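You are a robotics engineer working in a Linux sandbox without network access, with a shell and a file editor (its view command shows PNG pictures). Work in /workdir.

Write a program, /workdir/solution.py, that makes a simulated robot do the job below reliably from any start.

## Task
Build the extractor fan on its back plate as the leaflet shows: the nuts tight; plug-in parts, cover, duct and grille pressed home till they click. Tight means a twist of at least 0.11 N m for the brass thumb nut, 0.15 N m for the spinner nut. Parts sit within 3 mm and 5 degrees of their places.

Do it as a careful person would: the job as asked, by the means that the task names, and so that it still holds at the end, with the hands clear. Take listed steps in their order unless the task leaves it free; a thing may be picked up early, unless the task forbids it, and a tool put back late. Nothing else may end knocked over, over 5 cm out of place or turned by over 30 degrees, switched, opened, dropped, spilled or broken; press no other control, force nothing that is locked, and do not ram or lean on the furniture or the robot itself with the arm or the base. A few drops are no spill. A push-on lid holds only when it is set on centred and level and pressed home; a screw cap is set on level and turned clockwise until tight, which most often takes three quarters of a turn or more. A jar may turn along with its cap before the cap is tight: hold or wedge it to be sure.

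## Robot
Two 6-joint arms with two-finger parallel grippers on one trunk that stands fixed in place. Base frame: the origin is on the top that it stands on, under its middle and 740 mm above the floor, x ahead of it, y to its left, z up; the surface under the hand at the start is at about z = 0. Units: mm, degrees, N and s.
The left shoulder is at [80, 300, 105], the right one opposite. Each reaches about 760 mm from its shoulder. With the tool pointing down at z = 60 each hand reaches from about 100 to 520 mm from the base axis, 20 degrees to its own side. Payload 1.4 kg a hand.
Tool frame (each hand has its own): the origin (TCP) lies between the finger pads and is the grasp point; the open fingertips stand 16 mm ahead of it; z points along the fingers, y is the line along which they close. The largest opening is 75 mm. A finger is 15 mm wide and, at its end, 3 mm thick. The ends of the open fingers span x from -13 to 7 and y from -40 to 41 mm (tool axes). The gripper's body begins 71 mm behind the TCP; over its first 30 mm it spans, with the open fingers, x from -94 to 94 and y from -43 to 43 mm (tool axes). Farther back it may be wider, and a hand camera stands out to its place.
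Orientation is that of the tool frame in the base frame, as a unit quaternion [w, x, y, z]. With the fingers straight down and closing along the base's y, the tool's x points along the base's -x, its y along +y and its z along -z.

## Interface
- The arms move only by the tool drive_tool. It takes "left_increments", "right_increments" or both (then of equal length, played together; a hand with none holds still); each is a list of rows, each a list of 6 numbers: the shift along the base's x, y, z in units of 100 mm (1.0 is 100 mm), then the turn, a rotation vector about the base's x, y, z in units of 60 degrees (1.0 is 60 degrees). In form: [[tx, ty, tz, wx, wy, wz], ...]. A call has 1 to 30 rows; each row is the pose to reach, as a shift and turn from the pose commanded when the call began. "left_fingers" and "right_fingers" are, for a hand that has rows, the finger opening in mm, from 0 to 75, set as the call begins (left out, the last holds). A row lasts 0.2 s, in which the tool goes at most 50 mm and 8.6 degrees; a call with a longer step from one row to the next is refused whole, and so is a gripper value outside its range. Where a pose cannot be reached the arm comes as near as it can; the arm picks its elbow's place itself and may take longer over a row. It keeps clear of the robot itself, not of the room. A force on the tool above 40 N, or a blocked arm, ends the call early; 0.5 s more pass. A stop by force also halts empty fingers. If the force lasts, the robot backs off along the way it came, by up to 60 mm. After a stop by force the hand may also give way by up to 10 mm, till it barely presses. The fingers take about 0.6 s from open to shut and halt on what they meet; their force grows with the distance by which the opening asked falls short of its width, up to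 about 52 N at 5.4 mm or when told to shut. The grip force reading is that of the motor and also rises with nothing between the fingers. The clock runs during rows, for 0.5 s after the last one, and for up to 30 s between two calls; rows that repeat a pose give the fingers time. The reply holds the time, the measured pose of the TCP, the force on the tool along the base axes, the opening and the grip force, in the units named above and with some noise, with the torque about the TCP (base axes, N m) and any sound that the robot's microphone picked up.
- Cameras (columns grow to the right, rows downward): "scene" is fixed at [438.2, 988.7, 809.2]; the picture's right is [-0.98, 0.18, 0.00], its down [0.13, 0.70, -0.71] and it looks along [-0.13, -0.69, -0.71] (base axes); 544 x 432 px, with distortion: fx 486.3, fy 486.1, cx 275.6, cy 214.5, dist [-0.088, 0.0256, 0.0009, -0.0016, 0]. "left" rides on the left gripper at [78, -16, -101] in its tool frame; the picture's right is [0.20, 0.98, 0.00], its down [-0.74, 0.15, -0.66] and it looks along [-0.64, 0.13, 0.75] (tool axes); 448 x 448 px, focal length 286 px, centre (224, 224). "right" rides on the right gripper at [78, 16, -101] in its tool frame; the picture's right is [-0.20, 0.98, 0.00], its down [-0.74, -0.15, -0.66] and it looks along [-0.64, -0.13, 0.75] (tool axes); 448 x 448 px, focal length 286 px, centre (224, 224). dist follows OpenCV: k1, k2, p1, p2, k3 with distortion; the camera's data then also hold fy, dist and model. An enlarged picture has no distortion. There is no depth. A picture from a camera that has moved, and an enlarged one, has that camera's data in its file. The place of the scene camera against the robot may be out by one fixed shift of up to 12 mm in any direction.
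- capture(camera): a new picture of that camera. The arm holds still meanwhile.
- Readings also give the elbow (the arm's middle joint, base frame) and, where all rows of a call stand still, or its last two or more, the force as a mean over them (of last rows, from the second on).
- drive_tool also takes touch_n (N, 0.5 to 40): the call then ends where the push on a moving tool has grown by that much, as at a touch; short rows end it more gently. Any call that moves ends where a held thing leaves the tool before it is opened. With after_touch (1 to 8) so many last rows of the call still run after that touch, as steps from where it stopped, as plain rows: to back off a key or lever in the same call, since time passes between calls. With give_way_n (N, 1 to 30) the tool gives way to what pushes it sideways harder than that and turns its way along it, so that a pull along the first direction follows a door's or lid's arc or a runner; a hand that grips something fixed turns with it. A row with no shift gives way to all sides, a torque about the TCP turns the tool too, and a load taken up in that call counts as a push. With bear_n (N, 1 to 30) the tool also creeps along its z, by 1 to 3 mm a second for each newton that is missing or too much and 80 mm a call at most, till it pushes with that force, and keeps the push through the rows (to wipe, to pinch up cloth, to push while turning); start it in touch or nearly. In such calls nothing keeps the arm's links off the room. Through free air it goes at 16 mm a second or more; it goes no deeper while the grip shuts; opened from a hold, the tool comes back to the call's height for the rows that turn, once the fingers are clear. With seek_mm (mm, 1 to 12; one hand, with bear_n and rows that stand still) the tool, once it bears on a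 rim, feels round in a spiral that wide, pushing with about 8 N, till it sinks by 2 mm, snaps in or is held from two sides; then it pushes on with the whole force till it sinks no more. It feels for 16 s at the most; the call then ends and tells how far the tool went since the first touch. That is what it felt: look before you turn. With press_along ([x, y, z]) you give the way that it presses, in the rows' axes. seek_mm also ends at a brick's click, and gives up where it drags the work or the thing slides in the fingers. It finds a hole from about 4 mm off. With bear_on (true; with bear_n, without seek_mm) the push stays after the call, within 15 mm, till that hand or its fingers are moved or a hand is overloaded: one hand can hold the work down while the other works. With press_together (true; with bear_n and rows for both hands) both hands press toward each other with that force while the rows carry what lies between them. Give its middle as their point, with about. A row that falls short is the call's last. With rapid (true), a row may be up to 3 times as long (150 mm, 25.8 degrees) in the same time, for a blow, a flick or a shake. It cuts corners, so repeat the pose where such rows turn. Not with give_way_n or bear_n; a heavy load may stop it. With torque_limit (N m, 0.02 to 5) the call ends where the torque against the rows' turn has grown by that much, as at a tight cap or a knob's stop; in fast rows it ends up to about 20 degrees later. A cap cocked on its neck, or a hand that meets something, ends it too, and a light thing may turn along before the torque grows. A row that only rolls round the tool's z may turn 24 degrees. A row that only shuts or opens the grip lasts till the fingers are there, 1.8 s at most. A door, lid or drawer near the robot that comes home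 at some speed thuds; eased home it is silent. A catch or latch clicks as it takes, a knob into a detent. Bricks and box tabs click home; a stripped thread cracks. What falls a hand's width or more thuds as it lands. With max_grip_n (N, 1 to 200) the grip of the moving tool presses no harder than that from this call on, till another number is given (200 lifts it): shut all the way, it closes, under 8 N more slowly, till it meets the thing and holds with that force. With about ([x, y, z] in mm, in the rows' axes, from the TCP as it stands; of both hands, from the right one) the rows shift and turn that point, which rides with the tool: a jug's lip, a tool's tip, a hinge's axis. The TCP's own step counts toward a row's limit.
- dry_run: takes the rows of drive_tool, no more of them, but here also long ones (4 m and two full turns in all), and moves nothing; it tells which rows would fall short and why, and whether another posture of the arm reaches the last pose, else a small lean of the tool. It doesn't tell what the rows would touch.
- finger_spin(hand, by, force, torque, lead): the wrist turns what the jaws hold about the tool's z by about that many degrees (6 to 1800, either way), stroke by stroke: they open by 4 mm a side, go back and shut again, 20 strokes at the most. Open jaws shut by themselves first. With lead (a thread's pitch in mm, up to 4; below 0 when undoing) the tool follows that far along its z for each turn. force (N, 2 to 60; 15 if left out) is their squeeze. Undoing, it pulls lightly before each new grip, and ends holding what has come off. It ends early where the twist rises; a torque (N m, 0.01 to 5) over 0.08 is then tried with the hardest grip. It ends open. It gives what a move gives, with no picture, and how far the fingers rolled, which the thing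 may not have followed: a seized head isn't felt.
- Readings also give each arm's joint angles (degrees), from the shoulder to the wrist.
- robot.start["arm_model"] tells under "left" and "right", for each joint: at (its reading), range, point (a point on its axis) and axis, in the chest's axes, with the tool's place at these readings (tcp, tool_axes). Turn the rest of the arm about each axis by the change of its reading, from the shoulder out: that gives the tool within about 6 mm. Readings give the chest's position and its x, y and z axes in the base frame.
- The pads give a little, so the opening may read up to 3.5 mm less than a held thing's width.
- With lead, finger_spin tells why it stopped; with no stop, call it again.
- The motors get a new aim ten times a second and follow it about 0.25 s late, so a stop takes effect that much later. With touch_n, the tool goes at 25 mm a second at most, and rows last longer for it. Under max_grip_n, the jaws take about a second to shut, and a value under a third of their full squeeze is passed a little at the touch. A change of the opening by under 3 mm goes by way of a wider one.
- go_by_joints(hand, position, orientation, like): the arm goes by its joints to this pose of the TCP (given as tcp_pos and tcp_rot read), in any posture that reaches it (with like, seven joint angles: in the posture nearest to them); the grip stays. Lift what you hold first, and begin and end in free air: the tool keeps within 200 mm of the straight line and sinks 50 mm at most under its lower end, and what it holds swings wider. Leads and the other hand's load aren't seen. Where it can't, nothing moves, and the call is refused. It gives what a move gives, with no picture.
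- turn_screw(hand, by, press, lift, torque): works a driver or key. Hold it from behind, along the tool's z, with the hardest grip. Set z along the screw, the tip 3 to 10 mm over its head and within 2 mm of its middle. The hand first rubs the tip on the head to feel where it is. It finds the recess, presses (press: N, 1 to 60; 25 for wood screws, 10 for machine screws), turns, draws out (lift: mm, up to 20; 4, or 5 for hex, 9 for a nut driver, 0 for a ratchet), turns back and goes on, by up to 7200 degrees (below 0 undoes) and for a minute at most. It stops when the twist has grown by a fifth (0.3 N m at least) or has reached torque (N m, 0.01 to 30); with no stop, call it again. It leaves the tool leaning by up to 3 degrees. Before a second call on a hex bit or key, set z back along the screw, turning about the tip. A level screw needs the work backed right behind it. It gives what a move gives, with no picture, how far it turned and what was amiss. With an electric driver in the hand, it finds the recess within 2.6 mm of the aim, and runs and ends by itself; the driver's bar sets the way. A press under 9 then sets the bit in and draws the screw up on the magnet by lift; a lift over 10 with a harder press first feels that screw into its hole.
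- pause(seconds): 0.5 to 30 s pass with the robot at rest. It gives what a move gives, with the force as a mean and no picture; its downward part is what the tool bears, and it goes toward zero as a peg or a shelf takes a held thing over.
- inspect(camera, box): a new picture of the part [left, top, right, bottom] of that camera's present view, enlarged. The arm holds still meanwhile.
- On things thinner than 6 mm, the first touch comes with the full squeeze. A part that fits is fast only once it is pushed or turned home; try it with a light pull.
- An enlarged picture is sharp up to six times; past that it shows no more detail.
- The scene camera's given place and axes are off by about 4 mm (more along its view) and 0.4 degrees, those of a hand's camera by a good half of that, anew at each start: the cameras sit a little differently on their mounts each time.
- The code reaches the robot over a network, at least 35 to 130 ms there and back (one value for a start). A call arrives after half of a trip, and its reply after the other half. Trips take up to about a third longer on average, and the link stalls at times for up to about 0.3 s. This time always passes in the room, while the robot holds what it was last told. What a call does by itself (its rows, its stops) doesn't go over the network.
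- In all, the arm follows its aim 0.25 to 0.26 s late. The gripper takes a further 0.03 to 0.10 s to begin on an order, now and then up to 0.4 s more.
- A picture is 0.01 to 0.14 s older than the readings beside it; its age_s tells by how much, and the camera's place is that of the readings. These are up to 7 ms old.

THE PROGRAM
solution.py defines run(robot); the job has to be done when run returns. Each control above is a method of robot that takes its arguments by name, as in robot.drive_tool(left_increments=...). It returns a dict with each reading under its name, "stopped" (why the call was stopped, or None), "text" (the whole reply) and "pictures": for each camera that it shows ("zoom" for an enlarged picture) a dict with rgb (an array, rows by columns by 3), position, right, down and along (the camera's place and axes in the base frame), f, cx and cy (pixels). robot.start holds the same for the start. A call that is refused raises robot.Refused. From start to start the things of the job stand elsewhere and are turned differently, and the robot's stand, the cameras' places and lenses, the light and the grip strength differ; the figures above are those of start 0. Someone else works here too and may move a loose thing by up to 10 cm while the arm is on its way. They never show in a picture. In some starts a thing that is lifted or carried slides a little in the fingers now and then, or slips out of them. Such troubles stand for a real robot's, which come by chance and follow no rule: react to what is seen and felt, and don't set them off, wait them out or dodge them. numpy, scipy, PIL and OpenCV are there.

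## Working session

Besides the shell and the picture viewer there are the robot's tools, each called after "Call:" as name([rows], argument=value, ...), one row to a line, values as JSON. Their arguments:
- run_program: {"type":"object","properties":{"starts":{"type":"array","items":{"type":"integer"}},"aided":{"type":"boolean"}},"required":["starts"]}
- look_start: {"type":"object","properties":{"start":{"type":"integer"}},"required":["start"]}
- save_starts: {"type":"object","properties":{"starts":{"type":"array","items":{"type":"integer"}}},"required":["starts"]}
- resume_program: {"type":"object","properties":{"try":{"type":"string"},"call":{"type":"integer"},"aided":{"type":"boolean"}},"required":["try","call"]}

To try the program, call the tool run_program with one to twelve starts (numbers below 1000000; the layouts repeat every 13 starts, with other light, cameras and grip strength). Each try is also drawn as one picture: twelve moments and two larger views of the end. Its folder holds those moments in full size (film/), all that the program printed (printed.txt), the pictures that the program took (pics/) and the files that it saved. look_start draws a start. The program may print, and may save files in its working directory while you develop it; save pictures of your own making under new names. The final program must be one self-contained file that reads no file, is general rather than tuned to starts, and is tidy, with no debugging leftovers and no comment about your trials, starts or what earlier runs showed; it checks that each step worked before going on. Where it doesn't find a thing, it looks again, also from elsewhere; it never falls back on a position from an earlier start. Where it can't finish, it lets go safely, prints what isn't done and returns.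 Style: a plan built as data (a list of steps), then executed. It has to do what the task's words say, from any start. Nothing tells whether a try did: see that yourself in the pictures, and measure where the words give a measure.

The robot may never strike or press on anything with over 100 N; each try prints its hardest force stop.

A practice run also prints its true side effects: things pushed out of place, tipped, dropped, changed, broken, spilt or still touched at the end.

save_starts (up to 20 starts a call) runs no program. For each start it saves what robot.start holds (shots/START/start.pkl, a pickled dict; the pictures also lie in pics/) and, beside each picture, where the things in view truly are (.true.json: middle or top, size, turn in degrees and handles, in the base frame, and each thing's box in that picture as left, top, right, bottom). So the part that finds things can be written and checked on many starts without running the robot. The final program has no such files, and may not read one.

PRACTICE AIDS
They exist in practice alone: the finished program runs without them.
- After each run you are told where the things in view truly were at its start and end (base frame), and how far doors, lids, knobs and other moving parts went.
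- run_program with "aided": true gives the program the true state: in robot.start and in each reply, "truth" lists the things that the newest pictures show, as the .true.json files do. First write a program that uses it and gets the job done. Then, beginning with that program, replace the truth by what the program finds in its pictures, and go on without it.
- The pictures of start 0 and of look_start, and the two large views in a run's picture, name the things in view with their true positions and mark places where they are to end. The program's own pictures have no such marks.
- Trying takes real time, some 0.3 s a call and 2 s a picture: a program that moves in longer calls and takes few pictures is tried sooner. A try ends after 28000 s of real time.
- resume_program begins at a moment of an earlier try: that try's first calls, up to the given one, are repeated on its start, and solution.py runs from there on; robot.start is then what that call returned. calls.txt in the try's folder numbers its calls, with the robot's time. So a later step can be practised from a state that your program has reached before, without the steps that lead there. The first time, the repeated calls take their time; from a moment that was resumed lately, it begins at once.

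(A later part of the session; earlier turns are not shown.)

```bash
cd /workdir; cat src/l_fitting.py src/m_plan.py; cat dev/xlib.py dev/lib.py
```

```text
# ---------------------------------------------------------------------------------------------- fitting

@dataclass(eq=False)
class Step:
    """One part to fit, with its foot at a place in the plate's frame.

    It comes straight down from `start` mm over its seat, and meets its guide at `entry` mm. The guide belongs to
    the plate, or to the fitted part `onto`. Then it is laid, pressed till it clicks, or screwed down a thread of
    some length and pitch till it holds a twist (N m).
    """
    name: str
    at: tuple
    start: float
    entry: float
    finish: str
    onto: str = None
    thread: float = 0.0
    pitch: float = 1.0
    twist: float = 0.0

    @property
    def kind(self):
        return KINDS[self.name]

    @property
    def seat(self):
        return pose(self.at)


SCREW_TILT = -15  # A hand that leans so has its wrist over the nut, and turns it with the wrist alone.

# Where a part feels for its guide, along and across the camera's line of sight.
PROBES = ((0, 0), (0.8, 0), (-0.8, 0), (0, 0.8), (0, -0.8), (1.7, 0), (-1.7, 0))


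def screw_yaw(T):
    """The turn about the vertical of a tool that leans as it does for screwing."""
    return yaw_of(T @ pose(R=turn(Y * SCREW_TILT) @ DOWN).T)


class Fitter(Handler):
    """Brings parts home on the plate with the left hand. `work` is the plate's pose as that hand sees it just now."""

    def stroke_range(self, step, axis, grip):
        """The longest range of yaw, from its counter-clockwise end, through which a grip can turn a nut."""
        space = self.space(self.left, grip.width + 9, loaded=False)
        yaws = np.arange(0, 360, 4)
        free = [way_cost(space, [axis @ standing(0, 0, yaw - screw_yaw(grip.T), h) @ grip.T for h in (0, step.thread)], 2.5) < np.inf
                for yaw in yaws]
        lengths = [next(n for n in range(len(yaws)) if not free[k - n]) for k in range(len(yaws))]
        first = yaws[np.argmax(lengths)]
        return first, first - 4 * (max(lengths) - 1)

    def seating(self, step):
        """A function that gives, for a grip, the least cost of fitting the part with it and the part's pose for that."""
        known = {}
        if step.finish == "screw":
            leaning = next(grip for grip in grips_of(step.kind) if grip.tilt == SCREW_TILT)
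            first, last = self.stroke_range(step, self.plate @ step.seat, leaning)

        def cost_of(T, grip):
            key = (T[:3].round(1) + 0.0).tobytes()
            if key not in known:
                poses = [shifted(self.plate @ T, Z * h) for h in (0, step.entry, step.start)]
                known[key] = way_cost(self.space(self.left, grip.width + 8, loaded=False),
                                      poses + [backed(poses[0], grip.back)], 1.5)
            return known[key]

        @lru_cache(None)
        def best(grip):
            seats = [step.seat @ standing(0, 0, yaw) for yaw in np.arange(0, 360, step.kind.period or 12)]
            if step.finish == "screw":
                seats = [seat for seat in seats
                         if grip.tilt == SCREW_TILT and (first - screw_yaw(seat @ grip.T)) % 360 < first - last]
            if abs(grip.tilt) > 31 or abs(yaw_of(grip.askew)) > 1:
                seats = []
            return min(((cost_of(seat @ grip.T, grip), seat) for seat in seats), key=lambda option: option[0],
                       default=(np.inf, None))

        return best

    def fetch(self, step):
        """Gets a part into the left hand, by way of a free spot if need be. Gives the pose that it is to have."""
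        seating = self.seating(step)

        def direct(part):
            return self.choose_grip(self.left, part, lambda grip: seating(grip)[0])

        for _ in range(3):
            parts = self.find(step.kind)
            self.park(self.right)
            for part in parts:
                grip = direct(part)
                if grip:
                    self.pick(self.left, part, grip)
                    return seating(grip)[1]
            self.bring_near(min(parts, key=lambda part: min(norm(part.T[:3, 3] - arm.chain.base) for arm in self.arms)), direct)
        raise Trouble(f"the left hand cannot take the {step.name}")

    def sight(self, step, seat, doubt):
        """Fits the plate, whose place is in doubt by so many mm, to new pictures. Gives the pictures."""
        arm = self.left
        corners, entry = step.kind.model.corners, self.work @ seat @ pose(Z * step.entry)
        points = carry(entry, corners * (1, 1, 0)), carry(arm.tool @ arm.held.T if arm.held else self.work @ seat, corners)
        views = [arm.picture(), self.close_view(arm, np.vstack(points))]
        if arm.held:
            self.watch_held(arm, views[1], self.scenery(unsure=True))
        found = fit(views, arm.camera, [Body(PLATE, self.work)], self.hiding() + [part.body(self.work, True) for part in self.fitted],
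                    entry, doubt * np.repeat([1, 0.27], 3), [2 * doubt, 1.5, 1.2, 0.8])
        if found.match > 0.55:
            self.work = found.move @ self.work
        return views

    def hiding(self):
        arm = self.left
        return [self.hand(arm)] + [part.body(unsure=True) for part in self.loose] + ([arm.held.body(arm.tool, True)] if arm.held else [])

    def fit_fitted(self, part, views, doubt):
        """Fits a part on the plate to some pictures. Gives its pose in the plate's frame, and the fit."""
        rest = [Body(PLATE, self.work)] + [other.body(self.work) for other in self.fitted if other is not part]
        found = fit(views, self.left.camera, [part.body(self.work)], self.hiding() + rest, self.work @ part.T, doubt, [2, 1.2, 0.8])
        return inverse(self.work) @ found.move @ self.work @ part.T, found

    def over(self, seat, height):
        """The tool's pose at which the held part stands at a height over a seat; a round part may keep its turn."""
        held, seat = self.left.held, self.work @ seat
        yaw = 0 if held.kind.period else yaw_of(inverse(seat) @ self.left.tool @ held.T)
        return seat @ standing(0, 0, yaw, height) @ inverse(held.T)

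    def height(self, seat):
        return (inverse(self.work @ seat) @ self.left.tool @ self.left.held.T)[2, 3]

    def bear_down(self, seat, height, force):
        """Pushes the held part toward a height over its seat."""
        arm = self.left
        goal = arm.chain.solve(self.over(seat, height), -1.0)
        if goal is None:
            raise Trouble(f"the {arm.held.kind.name} cannot be pushed down")
        self.check_move(arm, arm.push(goal, -force * Z, arm.held.T[:3, 3], 4 + int(abs(self.height(seat) - height) / 4)))

    def approach(self, step, seat):
        """Brings the held part close over its guide. Gives its seat, which follows the part that it goes onto."""
        arm, self.work = self.left, self.plate
        self.travel(arm, arm.chain.solve(shifted(self.plate @ seat, Z * step.start) @ inverse(arm.held.T), 0.5))
        views = self.sight(step, seat, 2.0)
        for guide in (part for part in self.fitted if part.kind.name == step.onto):
            T, found = self.fit_fitted(guide, views, [0.7, 0.7, 0.1, 0.1, 0.1, 1.0])
            if found.match > 0.5 and found.count > 60:
                guide.T = T
            seat = shifted(seat, (guide.T[:3, 3] - seat[:3, 3]) * (1, 1, 0))
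        if step.start > step.entry + 20:
            self.slide(arm, self.over(seat, step.entry + 14), 10.0)
            self.sight(step, seat, 1.5)
        return seat

    def sink(self, step, seat):
        """Pushes the held part down from the mouth of its guide. Gives whether it went as far as it should."""
        if step.finish == "press":
            for force in (4, 8, 12, 17, 24):
                if self.left.clicks or force > 12 and self.height(seat) > step.entry - 3:
                    break
                self.bear_down(seat, 0, force)
            return self.left.clicks > 0
        for height in sorted({max(step.entry - 8, step.thread), step.thread}, reverse=True):
            self.bear_down(seat, height, 3)
            if self.height(seat) > height + 3:
                return False
        return True

    def insert(self, step, seat):
        """Sets the held part into its guide and pushes it down; where it stands on the rim, it tries a little aside."""
        arm, arm.clicks = self.left, 0
        sight = unit(carry(inverse(self.work), arm.camera[:3, 3]) * (1, 1, 0) - seat[:3, 3] * (1, 1, 0))
        for along, across in PROBES:
            aim = shifted(seat, along * sight + across * np.cross(Z, sight))
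            self.slide(arm, self.over(aim, step.entry + 5), 8.0)
            for _ in range(2):
                self.sight(step, seat, 0.8)
                shoulder = arm.trim(self.over(aim, step.entry), arm.held.T[:3, 3], 0.25, above=4.0)
            arm.lower(shoulder + 1.3)
            if self.sink(step, seat):
                return
            arm.relax()
        self.slide(arm, self.over(seat, step.start), 8.0)
        raise Trouble(f"the {step.name} does not go in")

    def screw(self, step, seat):
        """Turns the held nut down by brisk strokes, gripped so lightly that the fingers slip once it is tight.

        Slow strokes with a firm grip then prove the twist.
        """
        arm, grip, axis = self.left, self.left.hold, self.work @ pose(seat[:3, 3])
        opening, (first, last) = grip.width + 9, self.stroke_range(step, axis, grip)
        light, arm.held = 3800 * step.twist / grip.width, None

        def yaw():
            return first + 30 - (first + 30 - screw_yaw(inverse(axis) @ arm.tool)) % 360

        def stroke(end, spin, fingers, press=0.0, **options):
            """Turns the hand about the nut. Gives how far it turned clockwise, and why it stopped."""
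            start, height = yaw(), max(0, step.thread - step.pitch * turned / 360)
            path = [arm.chain.solve(axis @ standing(0, 0, angle - screw_yaw(grip.T), height) @ grip.T, -1.0)
                    for angle in np.linspace(start, end, int(abs(end - start) / 4) + 2)]
            rows = [q + arm.strain(-press * Z, np.zeros(3)) for q in arm.rows_along([q for q in path if q is not None], 50, spin)]
            stopped = arm.drive([path[0]] * 4 + rows + rows[-1:], fingers, **options)
            if fingers == 0 and arm.opening < grip.width - 5:
                arm.grip(opening)
                raise Trouble(f"the {step.name} has left the fingers")
            if stopped:
                arm.grip(opening)
                arm.anchor()
            return start - yaw(), stopped or ""

        turned, due, proofs = 0, 360 * step.thread / step.pitch + 90, 0
        while turned < 720 * step.thread / step.pitch:
            if turned < due - 10:
                turned += stroke(max(last, yaw() - due + turned), 7.4, 0, 1.5, max_grip_n=light)[0]
            else:
                by, stopped = stroke(max(last, yaw() - 45), 1.5, 0, 1.5, max_grip_n=200, torque_limit=2 * step.twist)
                turned, proofs = turned + by, proofs + 1 if "torque" in stopped else 0
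                if proofs == 2:
                    return
                due = turned + (0 if proofs else 180)
            if not proofs or yaw() < last + 45:
                stroke(first, 11, opening, rapid=True)
        raise Trouble(f"the {step.name} does not get tight")

    def confirm(self, step, part):
        """Looks whether a part that has been let go sits in its place."""
        self.fitted.append(part)
        views = self.sight(step, part.T, 1.5)
        T, found = self.fit_fitted(part, views, [1, 1, 1, 0.5, 0.5, 3])

    def install(self, step):
        arm = self.left
        seat = self.approach(step, self.fetch(step))
        self.insert(step, seat)
        part = Part(step.kind, standing(*seat[:2, 3], yaw_of(inverse(self.work) @ arm.tool @ arm.held.T), seat[2, 3]))
        if step.finish == "screw":
            self.screw(step, seat)
        self.let_go(arm, arm.hold.width + 9)
        self.confirm(step, part)

    def empty_hands(self):
        for arm in self.arms:
            if arm.held:
                self.put_down(arm)

    def carry_out(self, step):
        """Fits one part; after a mishap it starts afresh."""
        for _ in range(10):
            try:
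                self.empty_hands()
                return self.install(step)
            except (Trouble, self.robot.Refused) as trouble:
                print(f"{step.name}: {trouble}")
        raise Trouble(f"the {step.name} cannot be fitted")

    def withdraw(self):
        """Puts down what is held, and takes the hands away from the work."""
        for action in (self.empty_hands, self.empty_hands, lambda: self.park(self.left), lambda: self.park(self.right)):
            try:
                action()
            except (Trouble, self.robot.Refused) as trouble:
                print(trouble)


# ---------------------------------------------------------------------------------------------- the job

PLAN = [
    *(Step("grommet", stud + DECK * Z, 35, 25, "lay") for stud in STUDS),
    Step("motor", (0, 0, DECK + 2), 33, 15, "lay"),
    *(Step("thumb nut", stud + (DECK + 13) * Z, 24, 12, "screw", thread=6, pitch=1.0, twist=0.11) for stud in STUDS),
    Step("damp sensor", (SOCKET_X, -40, DECK), 18, 6.3, "press"),
    Step("timer", (SOCKET_X, 0, DECK), 18, 6.3, "press"),
    Step("capacitor", (SOCKET_X, 40, DECK), 18, 6.3, "press"),
    Step("cover", (SOCKET_X, 0, DECK), 42, 4.6, "press"),
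    Step("impeller", (0, 0, DECK + 38), 51, 42, "lay", onto="motor"),
    Step("spinner nut", (0, 0, DECK + 68), 21, 12, "screw", onto="motor", thread=7, pitch=1.25, twist=0.15),
    Step("duct", (0, 0, DECK), 96, 6, "press"),
    Step("grille", (0, 0, DECK + 84.2), 18, 7.8, "press"),
]


def run(robot):
    fitter, left_to_do = Fitter(robot), list(PLAN)
    try:
        fitter.survey()
        while left_to_do:
            fitter.carry_out(left_to_do[0])
            print("fitted:", left_to_do.pop(0).name)
    except (Trouble, robot.Refused) as trouble:
        print(f"Stopped: {trouble}. Not done: {', '.join(step.name for step in left_to_do)}.")
    fitter.withdraw()
"""Helpers for experiments: from xlib import *"""
import sys,os,pickle,time,json; sys.path.insert(0,'/workdir/dev')
from mock import S,NAMES,lib
globals().update({k:v for k,v in vars(S).items() if not k.startswith('__')})
def gaze(chain,target,yaw,pitch,lean,dist,pix=(0,-.45)):
    out=(target-chain.base); az=np.degrees(np.arctan2(out[1],out[0]))
    R=turn(Z*az)@turn(-Y*pitch)@turn(X*lean)@turn(Z*yaw)@DOWN
    return chain.solve(pose(target-R@carry(chain.mount,unit(np.array([*pix,1.]))*dist),R),4)
def park(a,az): return a.chain.solve(pose(a.chain.base+heading(az)*200+Z*165,turn(Z*az)@turn(-Y*8)@DOWN))
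def truth_parts(b,layout):
    for t in json.load(open(f'/workdir/shots/{layout}/pics/000_scene.true.json'))['things']:
        T=standing(*t['centre'][:2],t['yaw'])
        if 'leaflet' in t['name']: b.leaflet=T
        else: b.loose.append(Part(KINDS[NAMES[t['name']]],T@pose((0,-11*(t['name']=='fan motor'),0))))
class P(pickle.Pickler):
    def persistent_id(s,o):
        if o is s.robot: return 'robot'
        if isinstance(o,Kind): return o.name
class U(pickle.Unpickler):
    def persistent_load(s,i): return s.robot if i=='robot' else KINDS[i]
def save(b,name):
    for a in b.arms: a.reply={k:v for k,v in a.reply.items() if k!='pictures'}
    p=P(open(name+'.state','wb')); p.robot=b.robot; p.dump(b); print('saved',name,'at clock %.1f'%max(a.reply['clock'] for a in b.arms))
def restore(robot,path):
    u=U(open(path,'rb')); u.robot=robot; b=u.load()
    if 'cmd' in vars(robot):
        for a in b.arms:
            robot.q[a.name]=a.q; robot.cmd[a.name]=a.ideal.tool(a.aim); robot.w[a.name]=a.opening
            if a.name=='left': robot.ch[a.name]=a.chain
        for body in robot.bodies:
            if len(body.model.solids)==len(PLATE.solids): body.T=b.plate
    r=robot.pause(seconds=0.5)
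    for a in b.arms:
        q=a.q; a.note(r)
        if abs(q-a.q).max()>.25: print('restore: q differs',a.name,a.q-q)
    return b
def brief(a,tag=''):
    r=a.reply; n=a.name
    print(tag,'tcp',a.tool[:3,3],'F',r[n+'_wrist_force'],'M',r[n+'_moment'],'w',a.opening,r[n+'_grasp_force'],'|',r['stopped'],'|',[l for l in r['text'].split('\n') if not l.startswith(('left','right','clock','chest'))])
def show(views,cam,targets,others,name):
    lib.sheet([lib.overlay(S,v,cam,targets,others,2) for v in views],name+'.png',2)
def report(b,arm,plate,seat,name=None):
    views,cam,t,o,f,g=b.last; rel=inverse(plate@seat)@arm.tool@arm.held.T
    print('  sight work %.2f'%f.match,f.spread,'held %.2f'%g.match,g.spread[:3],'in hand',arm.held.T[:3,3],'| rel',rel[:3,3],'lean',np.degrees(rel[:2,2]),'yaw %.1f'%yaw_of(rel))
    if name: show(views,cam,t,o,name)
    return rel
_pulse=Arm.pulse
def _logged(self,step):
    q=self.q; st=self.pulse_start.copy(); _pulse(self,step)
    open('pulses.txt','a').write(json.dumps([self.name,q.tolist(),step.tolist(),(self.q-q).tolist(),st.tolist(),self.held and self.held.kind.name])+'\n')
Arm.pulse=_logged
def extra(a): return [l for l in a.reply['text'].split('\n') if not l.startswith(('left','right','clock','chest'))]
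def tru(a,name): return [(t['centre'],t['yaw'],t['tilt']) for t in a.reply.get('truth',[]) if name in t['name']]
_n=[0]; _fits=[]; _fit=S.fit
def logged_fit(views,cam,t,o,*a):
    r=_fit(views,cam,t,o,*a); _fits.append((views,cam,[x.moved(r.move) for x in t],o,r)); del _fits[:-6]; return r
S.fit=logged_fit
def dump(b,arm,tag,views,cam,seat=None):
    _n[0]+=1; plate=b.work if seat is not None else b.plate
    t=[Body(PLATE,plate)]+[p.body(plate) for p in b.fitted]+([arm.held.body(arm.tool)] if arm.held else [])
    show(views,cam,t,[b.hand(arm)],'d%03d'%_n[0]); return _n[0]
_sight=Fitter.sight
def sight(b,step,seat):
    _fits.clear(); seat=_sight(b,step,seat); arm=b.left; rel=inverse(seat)@arm.tool@arm.held.T; r=arm.reply
    n=dump(b,arm,'',_fits[0][0],_fits[0][1],seat)
    print('%3d %4.0fs'%(n,r['clock']),'m',np.array([f[4].match for f in _fits]),'rel',rel[:3,3].round(1),'lean',np.degrees(rel[:2,2]).round(1),'yaw %.1f'%yaw_of(rel),'F',r['left_wrist_force'][2],*extra(arm))
    return seat
Fitter.sight=sight
_mh=Handler.measure_held
def mh(b,arm,view,others,*a,**k):
    T=arm.held.T.copy(); out=_mh(b,arm,view,others,*a,**k); n=dump(b,arm,'',[view],arm.camera)
    print('%3d held'%n,arm.held.kind.name,'w',arm.opening,'m %.2f'%arm.held.merit,_fits[-1][4].count,'moved',gap(T,arm.held.T).round(1)); return out
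Handler.measure_held=mh
def nearest(b,st): return min([p for p in b.loose if p.kind is st.kind],key=lambda p:norm(p.T[:2,3]-(300,200)))
def pic(path):
    from PIL import Image
    p=json.load(open(path.replace('.png','.json'))); p['rgb']=np.array(Image.open(path).convert('RGB')); return View(p)
def offline(path):
    u=U(open(path,'rb')); u.robot=None; return u.load()
def _stroke(b,a,axis,turned,twist):
    t=[t for t in a.reply.get('truth',[]) if 'nut' in t['name'] and norm(np.array(t['centre'][:2])-axis[:2,3])<8]
    print('  stroke %.0fs'%a.reply['clock'],round(turned),(inverse(axis)@a.tool)[:3,3].round(1),t and (t[0]['centre'][2],t[0]['yaw']),'tw %.2f'%twist,'Mz',a.reply['left_moment'][2],a.reply['left_grasp_force'],*extra(a))
Bench.offset=np.zeros(3)
def layout_of(robot):
    mine={(t['name'],tuple(t['centre'])) for t in robot.start['truth']}
    return max(range(13),key=lambda l:len(mine&{(t['name'],tuple(t['centre'])) for t in json.load(open(f'/workdir/shots/{l}/pics/000_scene.true.json'))['things']}))
def sync_truth(b):
    tr=b.robot.capture(camera='scene').get('truth') or b.robot.pause(seconds=.5)['truth']
    for t in tr:
        if t['name'] in NAMES:
            T=standing(*t['centre'][:2],t['yaw'])@pose((0,-11*(t['name']=='fan motor'),0)); k=KINDS[NAMES[t['name']]]
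            if t['centre'][2]>k.model.high[2]/2+3: continue
            c=[p for p in b.loose if p.kind is k and norm(p.T[:2,3]-T[:2,3])<110]
            if c: min(c,key=lambda p:norm(p.T[:2,3]-T[:2,3])).T=T
            else: b.loose.append(Part(k,T))
def begin(robot,cls=None):
    b=(cls or Fitter)(robot); l=layout_of(robot); truth_parts(b,l); b.plate=b.gauge.plate=standing(*json.load(open('/workdir/dev/plates.json'))[str(l)])
    for a in b.arms:
        a.anchor(); a.grip(30); a.follow([b.space(a).raised(a.q,140,330),PARKED])
    sync_truth(b); b.calibrate(b.left,5); b.park(b.left); b.calibrate(b.right,4); b.park(b.right)
    print('layout',l,'plate',b.plate[:2,3],yaw_of(b.plate),len(b.gauge.sightings)); return b,l
def tfetch(b,st):
    for k in range(3):
        try: return b.fetch(st,nearest(b,st))
        except Trouble as e: print('  trouble',e); [b.park(a) for a in b.arms]; sync_truth(b)

_follow=Arm.follow
def follow(a,path,*p,**k):
    q0=a.q; r=_follow(a,path,*p,**k)
    if not r: open('lags.txt','a').write(json.dumps([a.name,a.held and a.held.kind.name,a.q.tolist(),(a.q-path[-1]).tolist(),np.sign(path[-1]-([q0]+list(path))[-2]).tolist(),(a.strain(Z,a.held.body().middle) if a.held else np.zeros(6)).tolist(),a.held and a.held.kind.weight])+'\n')
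    return r
Arm.follow=follow
import glob,types,sys,numpy as np,cv2
from PIL import Image
def source(): return ''.join(open(f).read() for f in sorted(glob.glob('/workdir/src/*.py')))
def load():
    open('/tmp/S_mod.py','w').write(source()); sys.path.insert(0,'/tmp'); sys.dont_write_bytecode=True
    import S_mod; return S_mod
np.set_printoptions(precision=2,suppress=True,linewidth=200)
def overlay(S,view,cam,targets,others,scale=1,col=(0,255,255),im=None):
    if im is None: im=cv2.resize(view.rgb,None,fx=scale,fy=scale,interpolation=cv2.INTER_CUBIC)
    e=S.expected_edges(view,cam,targets,others)
    if len(e.points):
        for p in e.pixels(cam)[0]:
            x,y=np.round((p+.5)*scale-.5).astype(int); im[y,x]=col
            if scale>=2: im[y-1:y+1,x-1:x+1]=col
    return im
def sheet(ims,out,cols=3):
    h=max(i.shape[0] for i in ims);w=max(i.shape[1] for i in ims);rows=-(-len(ims)//cols)
    W=np.zeros((h*rows,w*cols,3),np.uint8)
    for k,i in enumerate(ims): W[k//cols*h:k//cols*h+i.shape[0],k%cols*w:k%cols*w+i.shape[1]]=i
    Image.fromarray(W).save(out)
```

```bash
cd /workdir; cat dev/mock.py dev/plan_test.py dev/g1.py dev/sub.py solution.py; cat dev/plates.json; ls runs | tail -30; cat shots/0/pics/000_scene.true.json | head -c 1500
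```

```text
"""Offline stand-in for the robot: kinematics, dead bands, ray-cast pictures. Catches crashes only."""
import sys,json,runpy,os,time; sys.path.insert(0,'/workdir/dev')
import lib,numpy as np,cv2; S=lib.load()
from scipy.spatial.transform import Rotation
NAMES={'motor grommet':'grommet','fan motor':'motor','impeller':'impeller','brass thumb nut':'thumb nut','spinner nut':'spinner nut','motor capacitor':'capacitor','timer module':'timer','damp sensor':'damp sensor','wiring cover':'cover','fan duct':'duct','fan grille':'grille'}
def truth_bodies(truth):
    out=[]
    for t in truth:
        T=S.standing(*t['centre'][:2],t['yaw'])
        if 'leaflet' in t['name']: out.append(S.Body(S.LEAFLET,T))
        elif t['name'] in NAMES: out.append(S.Body(S.MODELS[NAMES[t['name']]],T@S.pose((0,-11*(t['name']=='fan motor'),0))))
    return out
class Robot:
    class Refused(Exception): pass
    def __init__(s,n,plate=(376,212,-92)):
        rng=np.random.default_rng(n); s.truth=json.load(open(f'/workdir/shots/{n%13}/pics/000_scene.true.json'))['things']
        s.bodies=truth_bodies(s.truth)+[S.Body(S.PLATE,S.standing(*plate)),S.Body(S.MAST,np.eye(4))]+[S.Body(S.ARM_FOOT,S.pose((60,y,0))) for y in(300,-300)]
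        s.ch={h:S.Chain(h,S.FLAW_MEAN+rng.normal(size=21)*S.FLAW_SPREAD*.6) for h in('left','right')}; s.id={h:S.Chain(h) for h in s.ch}
        s.q={h:np.array([.6,24.7,76.4,79.1,89.2,.7]) for h in s.ch}; s.cmd={h:s.id[h].tool(s.q[h]) for h in s.ch}; s.w={h:75. for h in s.ch}; s.t=0; s.calls=0
        s.start=s.reply(); s.start["truth"]=s.truth
    def reply(s):
        s.calls+=1; r=dict(stopped=None,clock=s.t,text="",truth=s.truth)
        for h in s.ch:
            r.update({h+'_tcp_pos':s.id[h].tool(s.q[h])[:3,3].round(1).tolist(),h+'_joint angles':np.insert(s.q[h],2,0).round(1).tolist(),h+'_grip_width':s.w[h],h+'_grasp_force':0.,h+'_wrist_force':[0,0,0],h+'_moment':[0,0,0]})
        return r
    def step(s,h,T):
        q=s.id[h].solve(T,-.01); assert q is not None,'row out of reach'
        e=q-s.q[h]; s.q[h]=s.q[h]+np.sign(e)*np.maximum(abs(e)-S.FRICTION,0); s.t+=.2
    def drive_tool(s,**k):
        for h in s.ch:
            rows=k.get(h+'_increments')
            if rows is None: continue
            assert 1<=len(rows)<=30; s.w[h]=k.get(h+'_fingers',s.w[h]); last=s.cmd[h]
            for r in rows:
                T=S.pose(s.cmd[h][:3,3]+np.array(r[:3])*100,S.turn(np.array(r[3:])*60)@s.cmd[h][:3,:3]); g=S.gap(last,T); last=T
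                if S.norm(g[:3])>50 or S.norm(g[3:])>8.6: raise s.Refused(f'step too long {g}')
                s.step(h,T)
            s.cmd[h]=last
        s.t+=.6; return s.reply()
    def go_by_joints(s,hand,position,orientation,like=None):
        s.cmd[hand]=S.pose(position,Rotation.from_quat(np.roll(orientation,-1)).as_matrix()); s.step(hand,s.cmd[hand]); return s.reply()
    def pause(s,seconds): s.t+=seconds; return s.reply()
    def render(s,h,f,c):
        cam=s.ch[h].camera(s.q[h]); u,v=np.meshgrid(np.arange(448)+.5,np.arange(448)+.5); rays=S.unit(np.stack([(u-c[0])/f,(v-c[1])/f,1+0*u],-1).reshape(-1,3))@cam[:3,:3].T
        _,t,_=S.cast(s.bodies+[S.Body(S.hand_model(round(s.w[h])),s.ch[h].tool(s.q[h]))],cam[:3,3],rays); rd=s.id[h].camera(s.q[h])
        return dict(rgb=cv2.GaussianBlur((np.exp(t)-8).reshape(448,448,3),(0,0),.6).clip(0,255).astype(np.uint8),f=f,cx=c[0],cy=c[1],position=rd[:3,3],right=rd[:3,0],down=rd[:3,1],along=rd[:3,2])
    def capture(s,camera): return dict(pictures={camera:s.render(camera,285.5,(224,224))})
    def inspect(s,camera,box):
        k=448/max(box[2]-box[0],box[3]-box[1]); return dict(pictures=dict(zoom=s.render(camera,285.5*k,((224-box[0])*k,(224-box[1])*k))))
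if __name__=='__main__':
    os.makedirs('/tmp/mock',exist_ok=True); os.chdir('/tmp/mock'); r=Robot(int(sys.argv[1])); t=time.time()
    runpy.run_path('/workdir/solution.py')['run'](r); print('mock done: sim',r.t,'calls',r.calls,'real',time.time()-t, [r.ch[h].flaws for h in r.ch])
"""Runs the whole plan on the mock robot with true places in lieu of vision."""
from xlib import *
import mock,time,traceback
Bench.debug=lambda *a:None; Bench.debug_stroke=lambda *a:None; Arm.pulse=lambda s,step:s.drive([s.q+step+FRICTION*np.sign(step)])
Handler.measure_loose=lambda s,arm,part,span:(part.T,Fit(np.eye(4),1,99,np.ones(6)))
Fitter.sight=lambda s,step,seat:seat
_pd=Handler.put_down
def pd(s,arm,suits):
    k,g=arm.held.kind.name,arm.hold; p=_pd(s,arm,suits); print(' [%s %s t%d]'%(arm.name[0],k,g.tilt),end=''); return p
Handler.put_down=pd
_route=Space.route
def route(s,a,c):
    p=_route(s,a,c)
    if p is None:
        print('\n  route',a.round(),c.round(),[np.hstack(s.measure(q)).round() for q in(a,c)]); r=s.arm.robot; s.arm.robot=None; rep=s.arm.reply; s.arm.reply=None; pickle.dump((s,a,c),open('/tmp/route%d.pkl'%n,'wb')); s.arm.robot=r; s.arm.reply=rep
    return p
Space.route=route
plates=json.load(open('plates.json')); os.chdir('/tmp')
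for n in map(int,sys.argv[1:]):
    r=mock.Robot(n,plates[str(n%13)]); b=Fitter(r); truth_parts(b,n%13); b.plate=standing(*plates[str(n%13)]); t=time.time()
    for a in b.arms: a.chain=r.ch[a.name]
    print('\n==',n,end='')
    for a in b.arms: a.anchor(); a.grip(20); b.park(a)
    for st in PLAN:
        try:
            if not any(p.kind is st.kind for p in b.loose): b.fitted.append(Part(st.kind,st.seat)); continue
            seat=b.fetch(st,nearest(b,st)); print(' %s t%d'%(st.name,b.left.hold.tilt),end='')
            S1=b.enter(st,seat)
            if st.finish=='screw':
                a=b.left; f,l=b.stroke_range(S1,a.hold); print(' arc',f-l,end='')
            b.bear_down(S1,0,1); b.let_go(b.left,b.left.hold.width+8); b.fitted.append(Part(st.kind,seat))
        except Exception as e:
            print('\n  !!',st.name,repr(e),traceback.extract_tb(e.__traceback__)[1:][-3:] and [f.name for f in traceback.extract_tb(e.__traceback__)[1:]])
            if not any(a.held for a in b.arms): b.loose.remove(nearest(b,st))
            for a in b.arms: a.held=None
            b.fitted.append(Part(st.kind,st.seat))
    print(' | sim %.0f real %.0f'%(r.t,time.time()-t),end='')
from xlib import *
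import mock
plates=json.load(open('plates.json'))
r=mock.Robot(1,plates['1']); b=Fitter(r); truth_parts(b,1); b.plate=standing(*plates['1']); b.unknown=[]
for a in b.arms: a.anchor(); a.grip(20); b.park(a)
c=[p for p in b.loose if p.kind.name=='cover'][0]
for a in b.arms:
    t=time.time(); g=b.choose_grip(a,c); print(a.name,g and (g.tilt,yaw_of(g.askew),g.T[:3,3],g.cost,b.grip_cost(a,c,g)),time.time()-t)
    print([(g.tilt,round(yaw_of(g.askew)),round(g.T[1,3]),g.fits,round(b.space(a,g.opening,[c]).measure(a.chain.solve(g.on(c.T)))[0])) for g in grips_of(c.kind) if a.chain.solve(g.on(c.T)) is not None])
a=b.left
for g in grips_of(c.kind):
    q=a.chain.solve(g.on(c.T))
    if q is None or g.tilt<-56 or not g.fits: continue
    sp=b.space(a,g.opening,[c]); T=a.chain.tool(q); pts=sp.points(T); balls=arm_balls(a.chain,q)
    d=[(round(distance_to([x],pts),1),round(distance_to([x],balls[:10,:3],balls[:10,3]),1),x.T[:2,3].round()) for x in sp.bodies]
    L=Body(LEAFLET,b.leaflet); k=L.model.distance(carry(inverse(L.T),pts)).argmin()
    print(g.tilt,round(yaw_of(g.askew)),q.round(),[x for x in d if min(x[:2])<15],pts[k].round(),carry(inverse(T),pts[k]).round(),(balls[:10,2]-balls[:10,3]).min().round())
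print(carry(b.leaflet,[(210,-96.5,0),(210,96.5,0)]),carry(c.T,[(22,63,0),(-22,63,0)]))
def sub(f,a,b,cnt=1):
    f='/workdir/src/'+[x for x in __import__('os').listdir('/workdir/src') if x.startswith(f)][0]
    s=open(f).read(); assert a in s,(f,a); open(f,'w').write(s.replace(a,b) if cnt==0 else s.replace(a,b,cnt))
def cut(f,a,b,new=''):
    """Replaces from the start of a up to (not including) b; b=None: to the end."""
    f='/workdir/src/'+[x for x in __import__('os').listdir('/workdir/src') if x.startswith(f)][0]
    s=open(f).read(); i=s.index(a); j=len(s) if b is None else s.index(b,i+1); open(f,'w').write(s[:i]+new+s[j:]); return s[i:j]
import sys; sys.path.insert(0,'/workdir/dev')
from xlib import *
def run(robot):
    b=Fitter(robot); l=layout_of(robot)
    for a in b.arms:
        a.anchor(); a.follow([b.space(a).raised(a.q,140,300),PARKED],fingers=10)
    reach=np.min([norm(CELLS-a.chain.base) for a in b.arms],0)
    interest=np.clip((760-reach)/100,0,1)*np.where(CELLS[:,0]>400,1.0,0.5)
    for k in range(6):
        look=b.look_around(interest,b.arms); b.sight_plate(look); interest=b.unseen(interest,look)
    save(b,'first'); n1=len(b.gauge.sightings)
    truth_parts(b,l); parts=b.loose; b.loose=[]
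    if b.leaflet is None: b.leaflet=standing(707,185,-91)
    b.unknown=[LOW_AIR]
    for a,n in zip(b.arms,(6,4)): b.park(b.other(a)); b.calibrate(a,n)
    b.park(b.right)
    for look in b.looks[6:]: interest=b.unseen(interest,look)
    for k in range(7):
        look=b.look_around(interest,b.arms); interest=b.unseen(interest,look)
    b.truth=robot.pause(seconds=.5)['truth']; b.layout=l
    for k in b.looks: k.view.__dict__.pop('hues',None)
    save(b,'all'); print(n1,len(b.gauge.sightings),''.join(k.arm.name[0] for k in b.looks))
{"0": [420.0, 159.0, -135], "1": [370.0, 311.0, -90], "2": [396.0, 135.0, -135], "3": [430.0, 104.0, -135], "4": [379.0, 219.0, -90], "5": [382.0, 118.0, -90], "6": [386.0, 216.0, -90], "7": [422.0, 97.0, -135], "8": [381.0, 212.0, -90], "9": [435.0, 93.0, -135], "10": [461.0, 140.0, -135], "11": [388.0, 215.0, -90], "12": [429.0, 168.0, -135]}021_start4
022_start4
023_start4
024_start4
025_start4
026_start4
027_start4
028_start4
029_start4
030_start0
030_start4
030_start6
030_start9
031_start0
031_start4
031_start6
031_start9
032_start104
032_start105
032_start106
032_start107
032_start108
032_start109
032_start110
033_start111
033_start112
033_start113
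033_start114
033_start115
033_start116
{"time_s": 0.0, "things": [{"name": "motor grommet", "centre": [252.0, 352.0, 5.0], "size": [16.0, 16.0, 10.0], "yaw": 73.0, "tilt": 0, "foot_top_z": [0.0, 10.0], "box": [304, 254, 312, 262]}, {"name": "motor grommet", "centre": [400.0, 339.0, 5.0], "size": [16.0, 16.0, 10.0], "yaw": 39.0, "tilt": 0, "foot_top_z": [0.0, 10.0], "box": [234, 259, 242, 267]}, {"name": "motor grommet", "centre": [610.0, 436.0, 5.0], "size": [16.0, 16.0, 10.0], "yaw": 153.0, "tilt": 0, "foot_top_z": [0.0, 10.0], "box": [131, 311, 141, 321]}, {"name": "fan motor", "centre": [245.0, 52.0, 39.0], "size": [94.0, 84.0, 78.0], "yaw": 40.0, "tilt": 0, "foot_top_z": [0.0, 78.0], "box": [262, 142, 299, 175]}, {"name": "impeller", "centre": [316.0, -96.0, 15.0], "size": [107.0, 104.0, 30.0], "yaw": -38.0, "tilt": 0, "foot_top_z": [0.0, 30.0], "box": [231, 123, 269, 150]}, {"name": "brass thumb nut", "centre": [526.0, 67.0, 11.0], "size": [17.0, 17.0, 22.0], "yaw": 112.0, "tilt": 0, "foot_top_z": [0.0, 22.0], "box": [170, 178, 177, 188]}, {"name": "brass thumb nut", "centre": [150.0, 112.0, 11.0], "size": [17.0, 17.0, 22.0], "yaw": 102.0, "tilt": 0, "foot_top_z": [0.0, 22.0], "box": [323, 172, 331, 182]}, {"name": "brass thumb nut", "centre": [346.0, 296.0, 11.0], "size": [17.0, 17.0, 22.0], "yaw": 115.0, "tilt": 0, "foot_top_z": [0.0, 22.0], "box": [256, 237, 265, 248]}, {"name": "spinner nut", "centre": [192.0, -131.0, 10.0], "size": [26.0, 26.0, 20.0], "yaw": 129.0, "tilt": 0, "foot_top_z": [0.0, 20.0], "
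```

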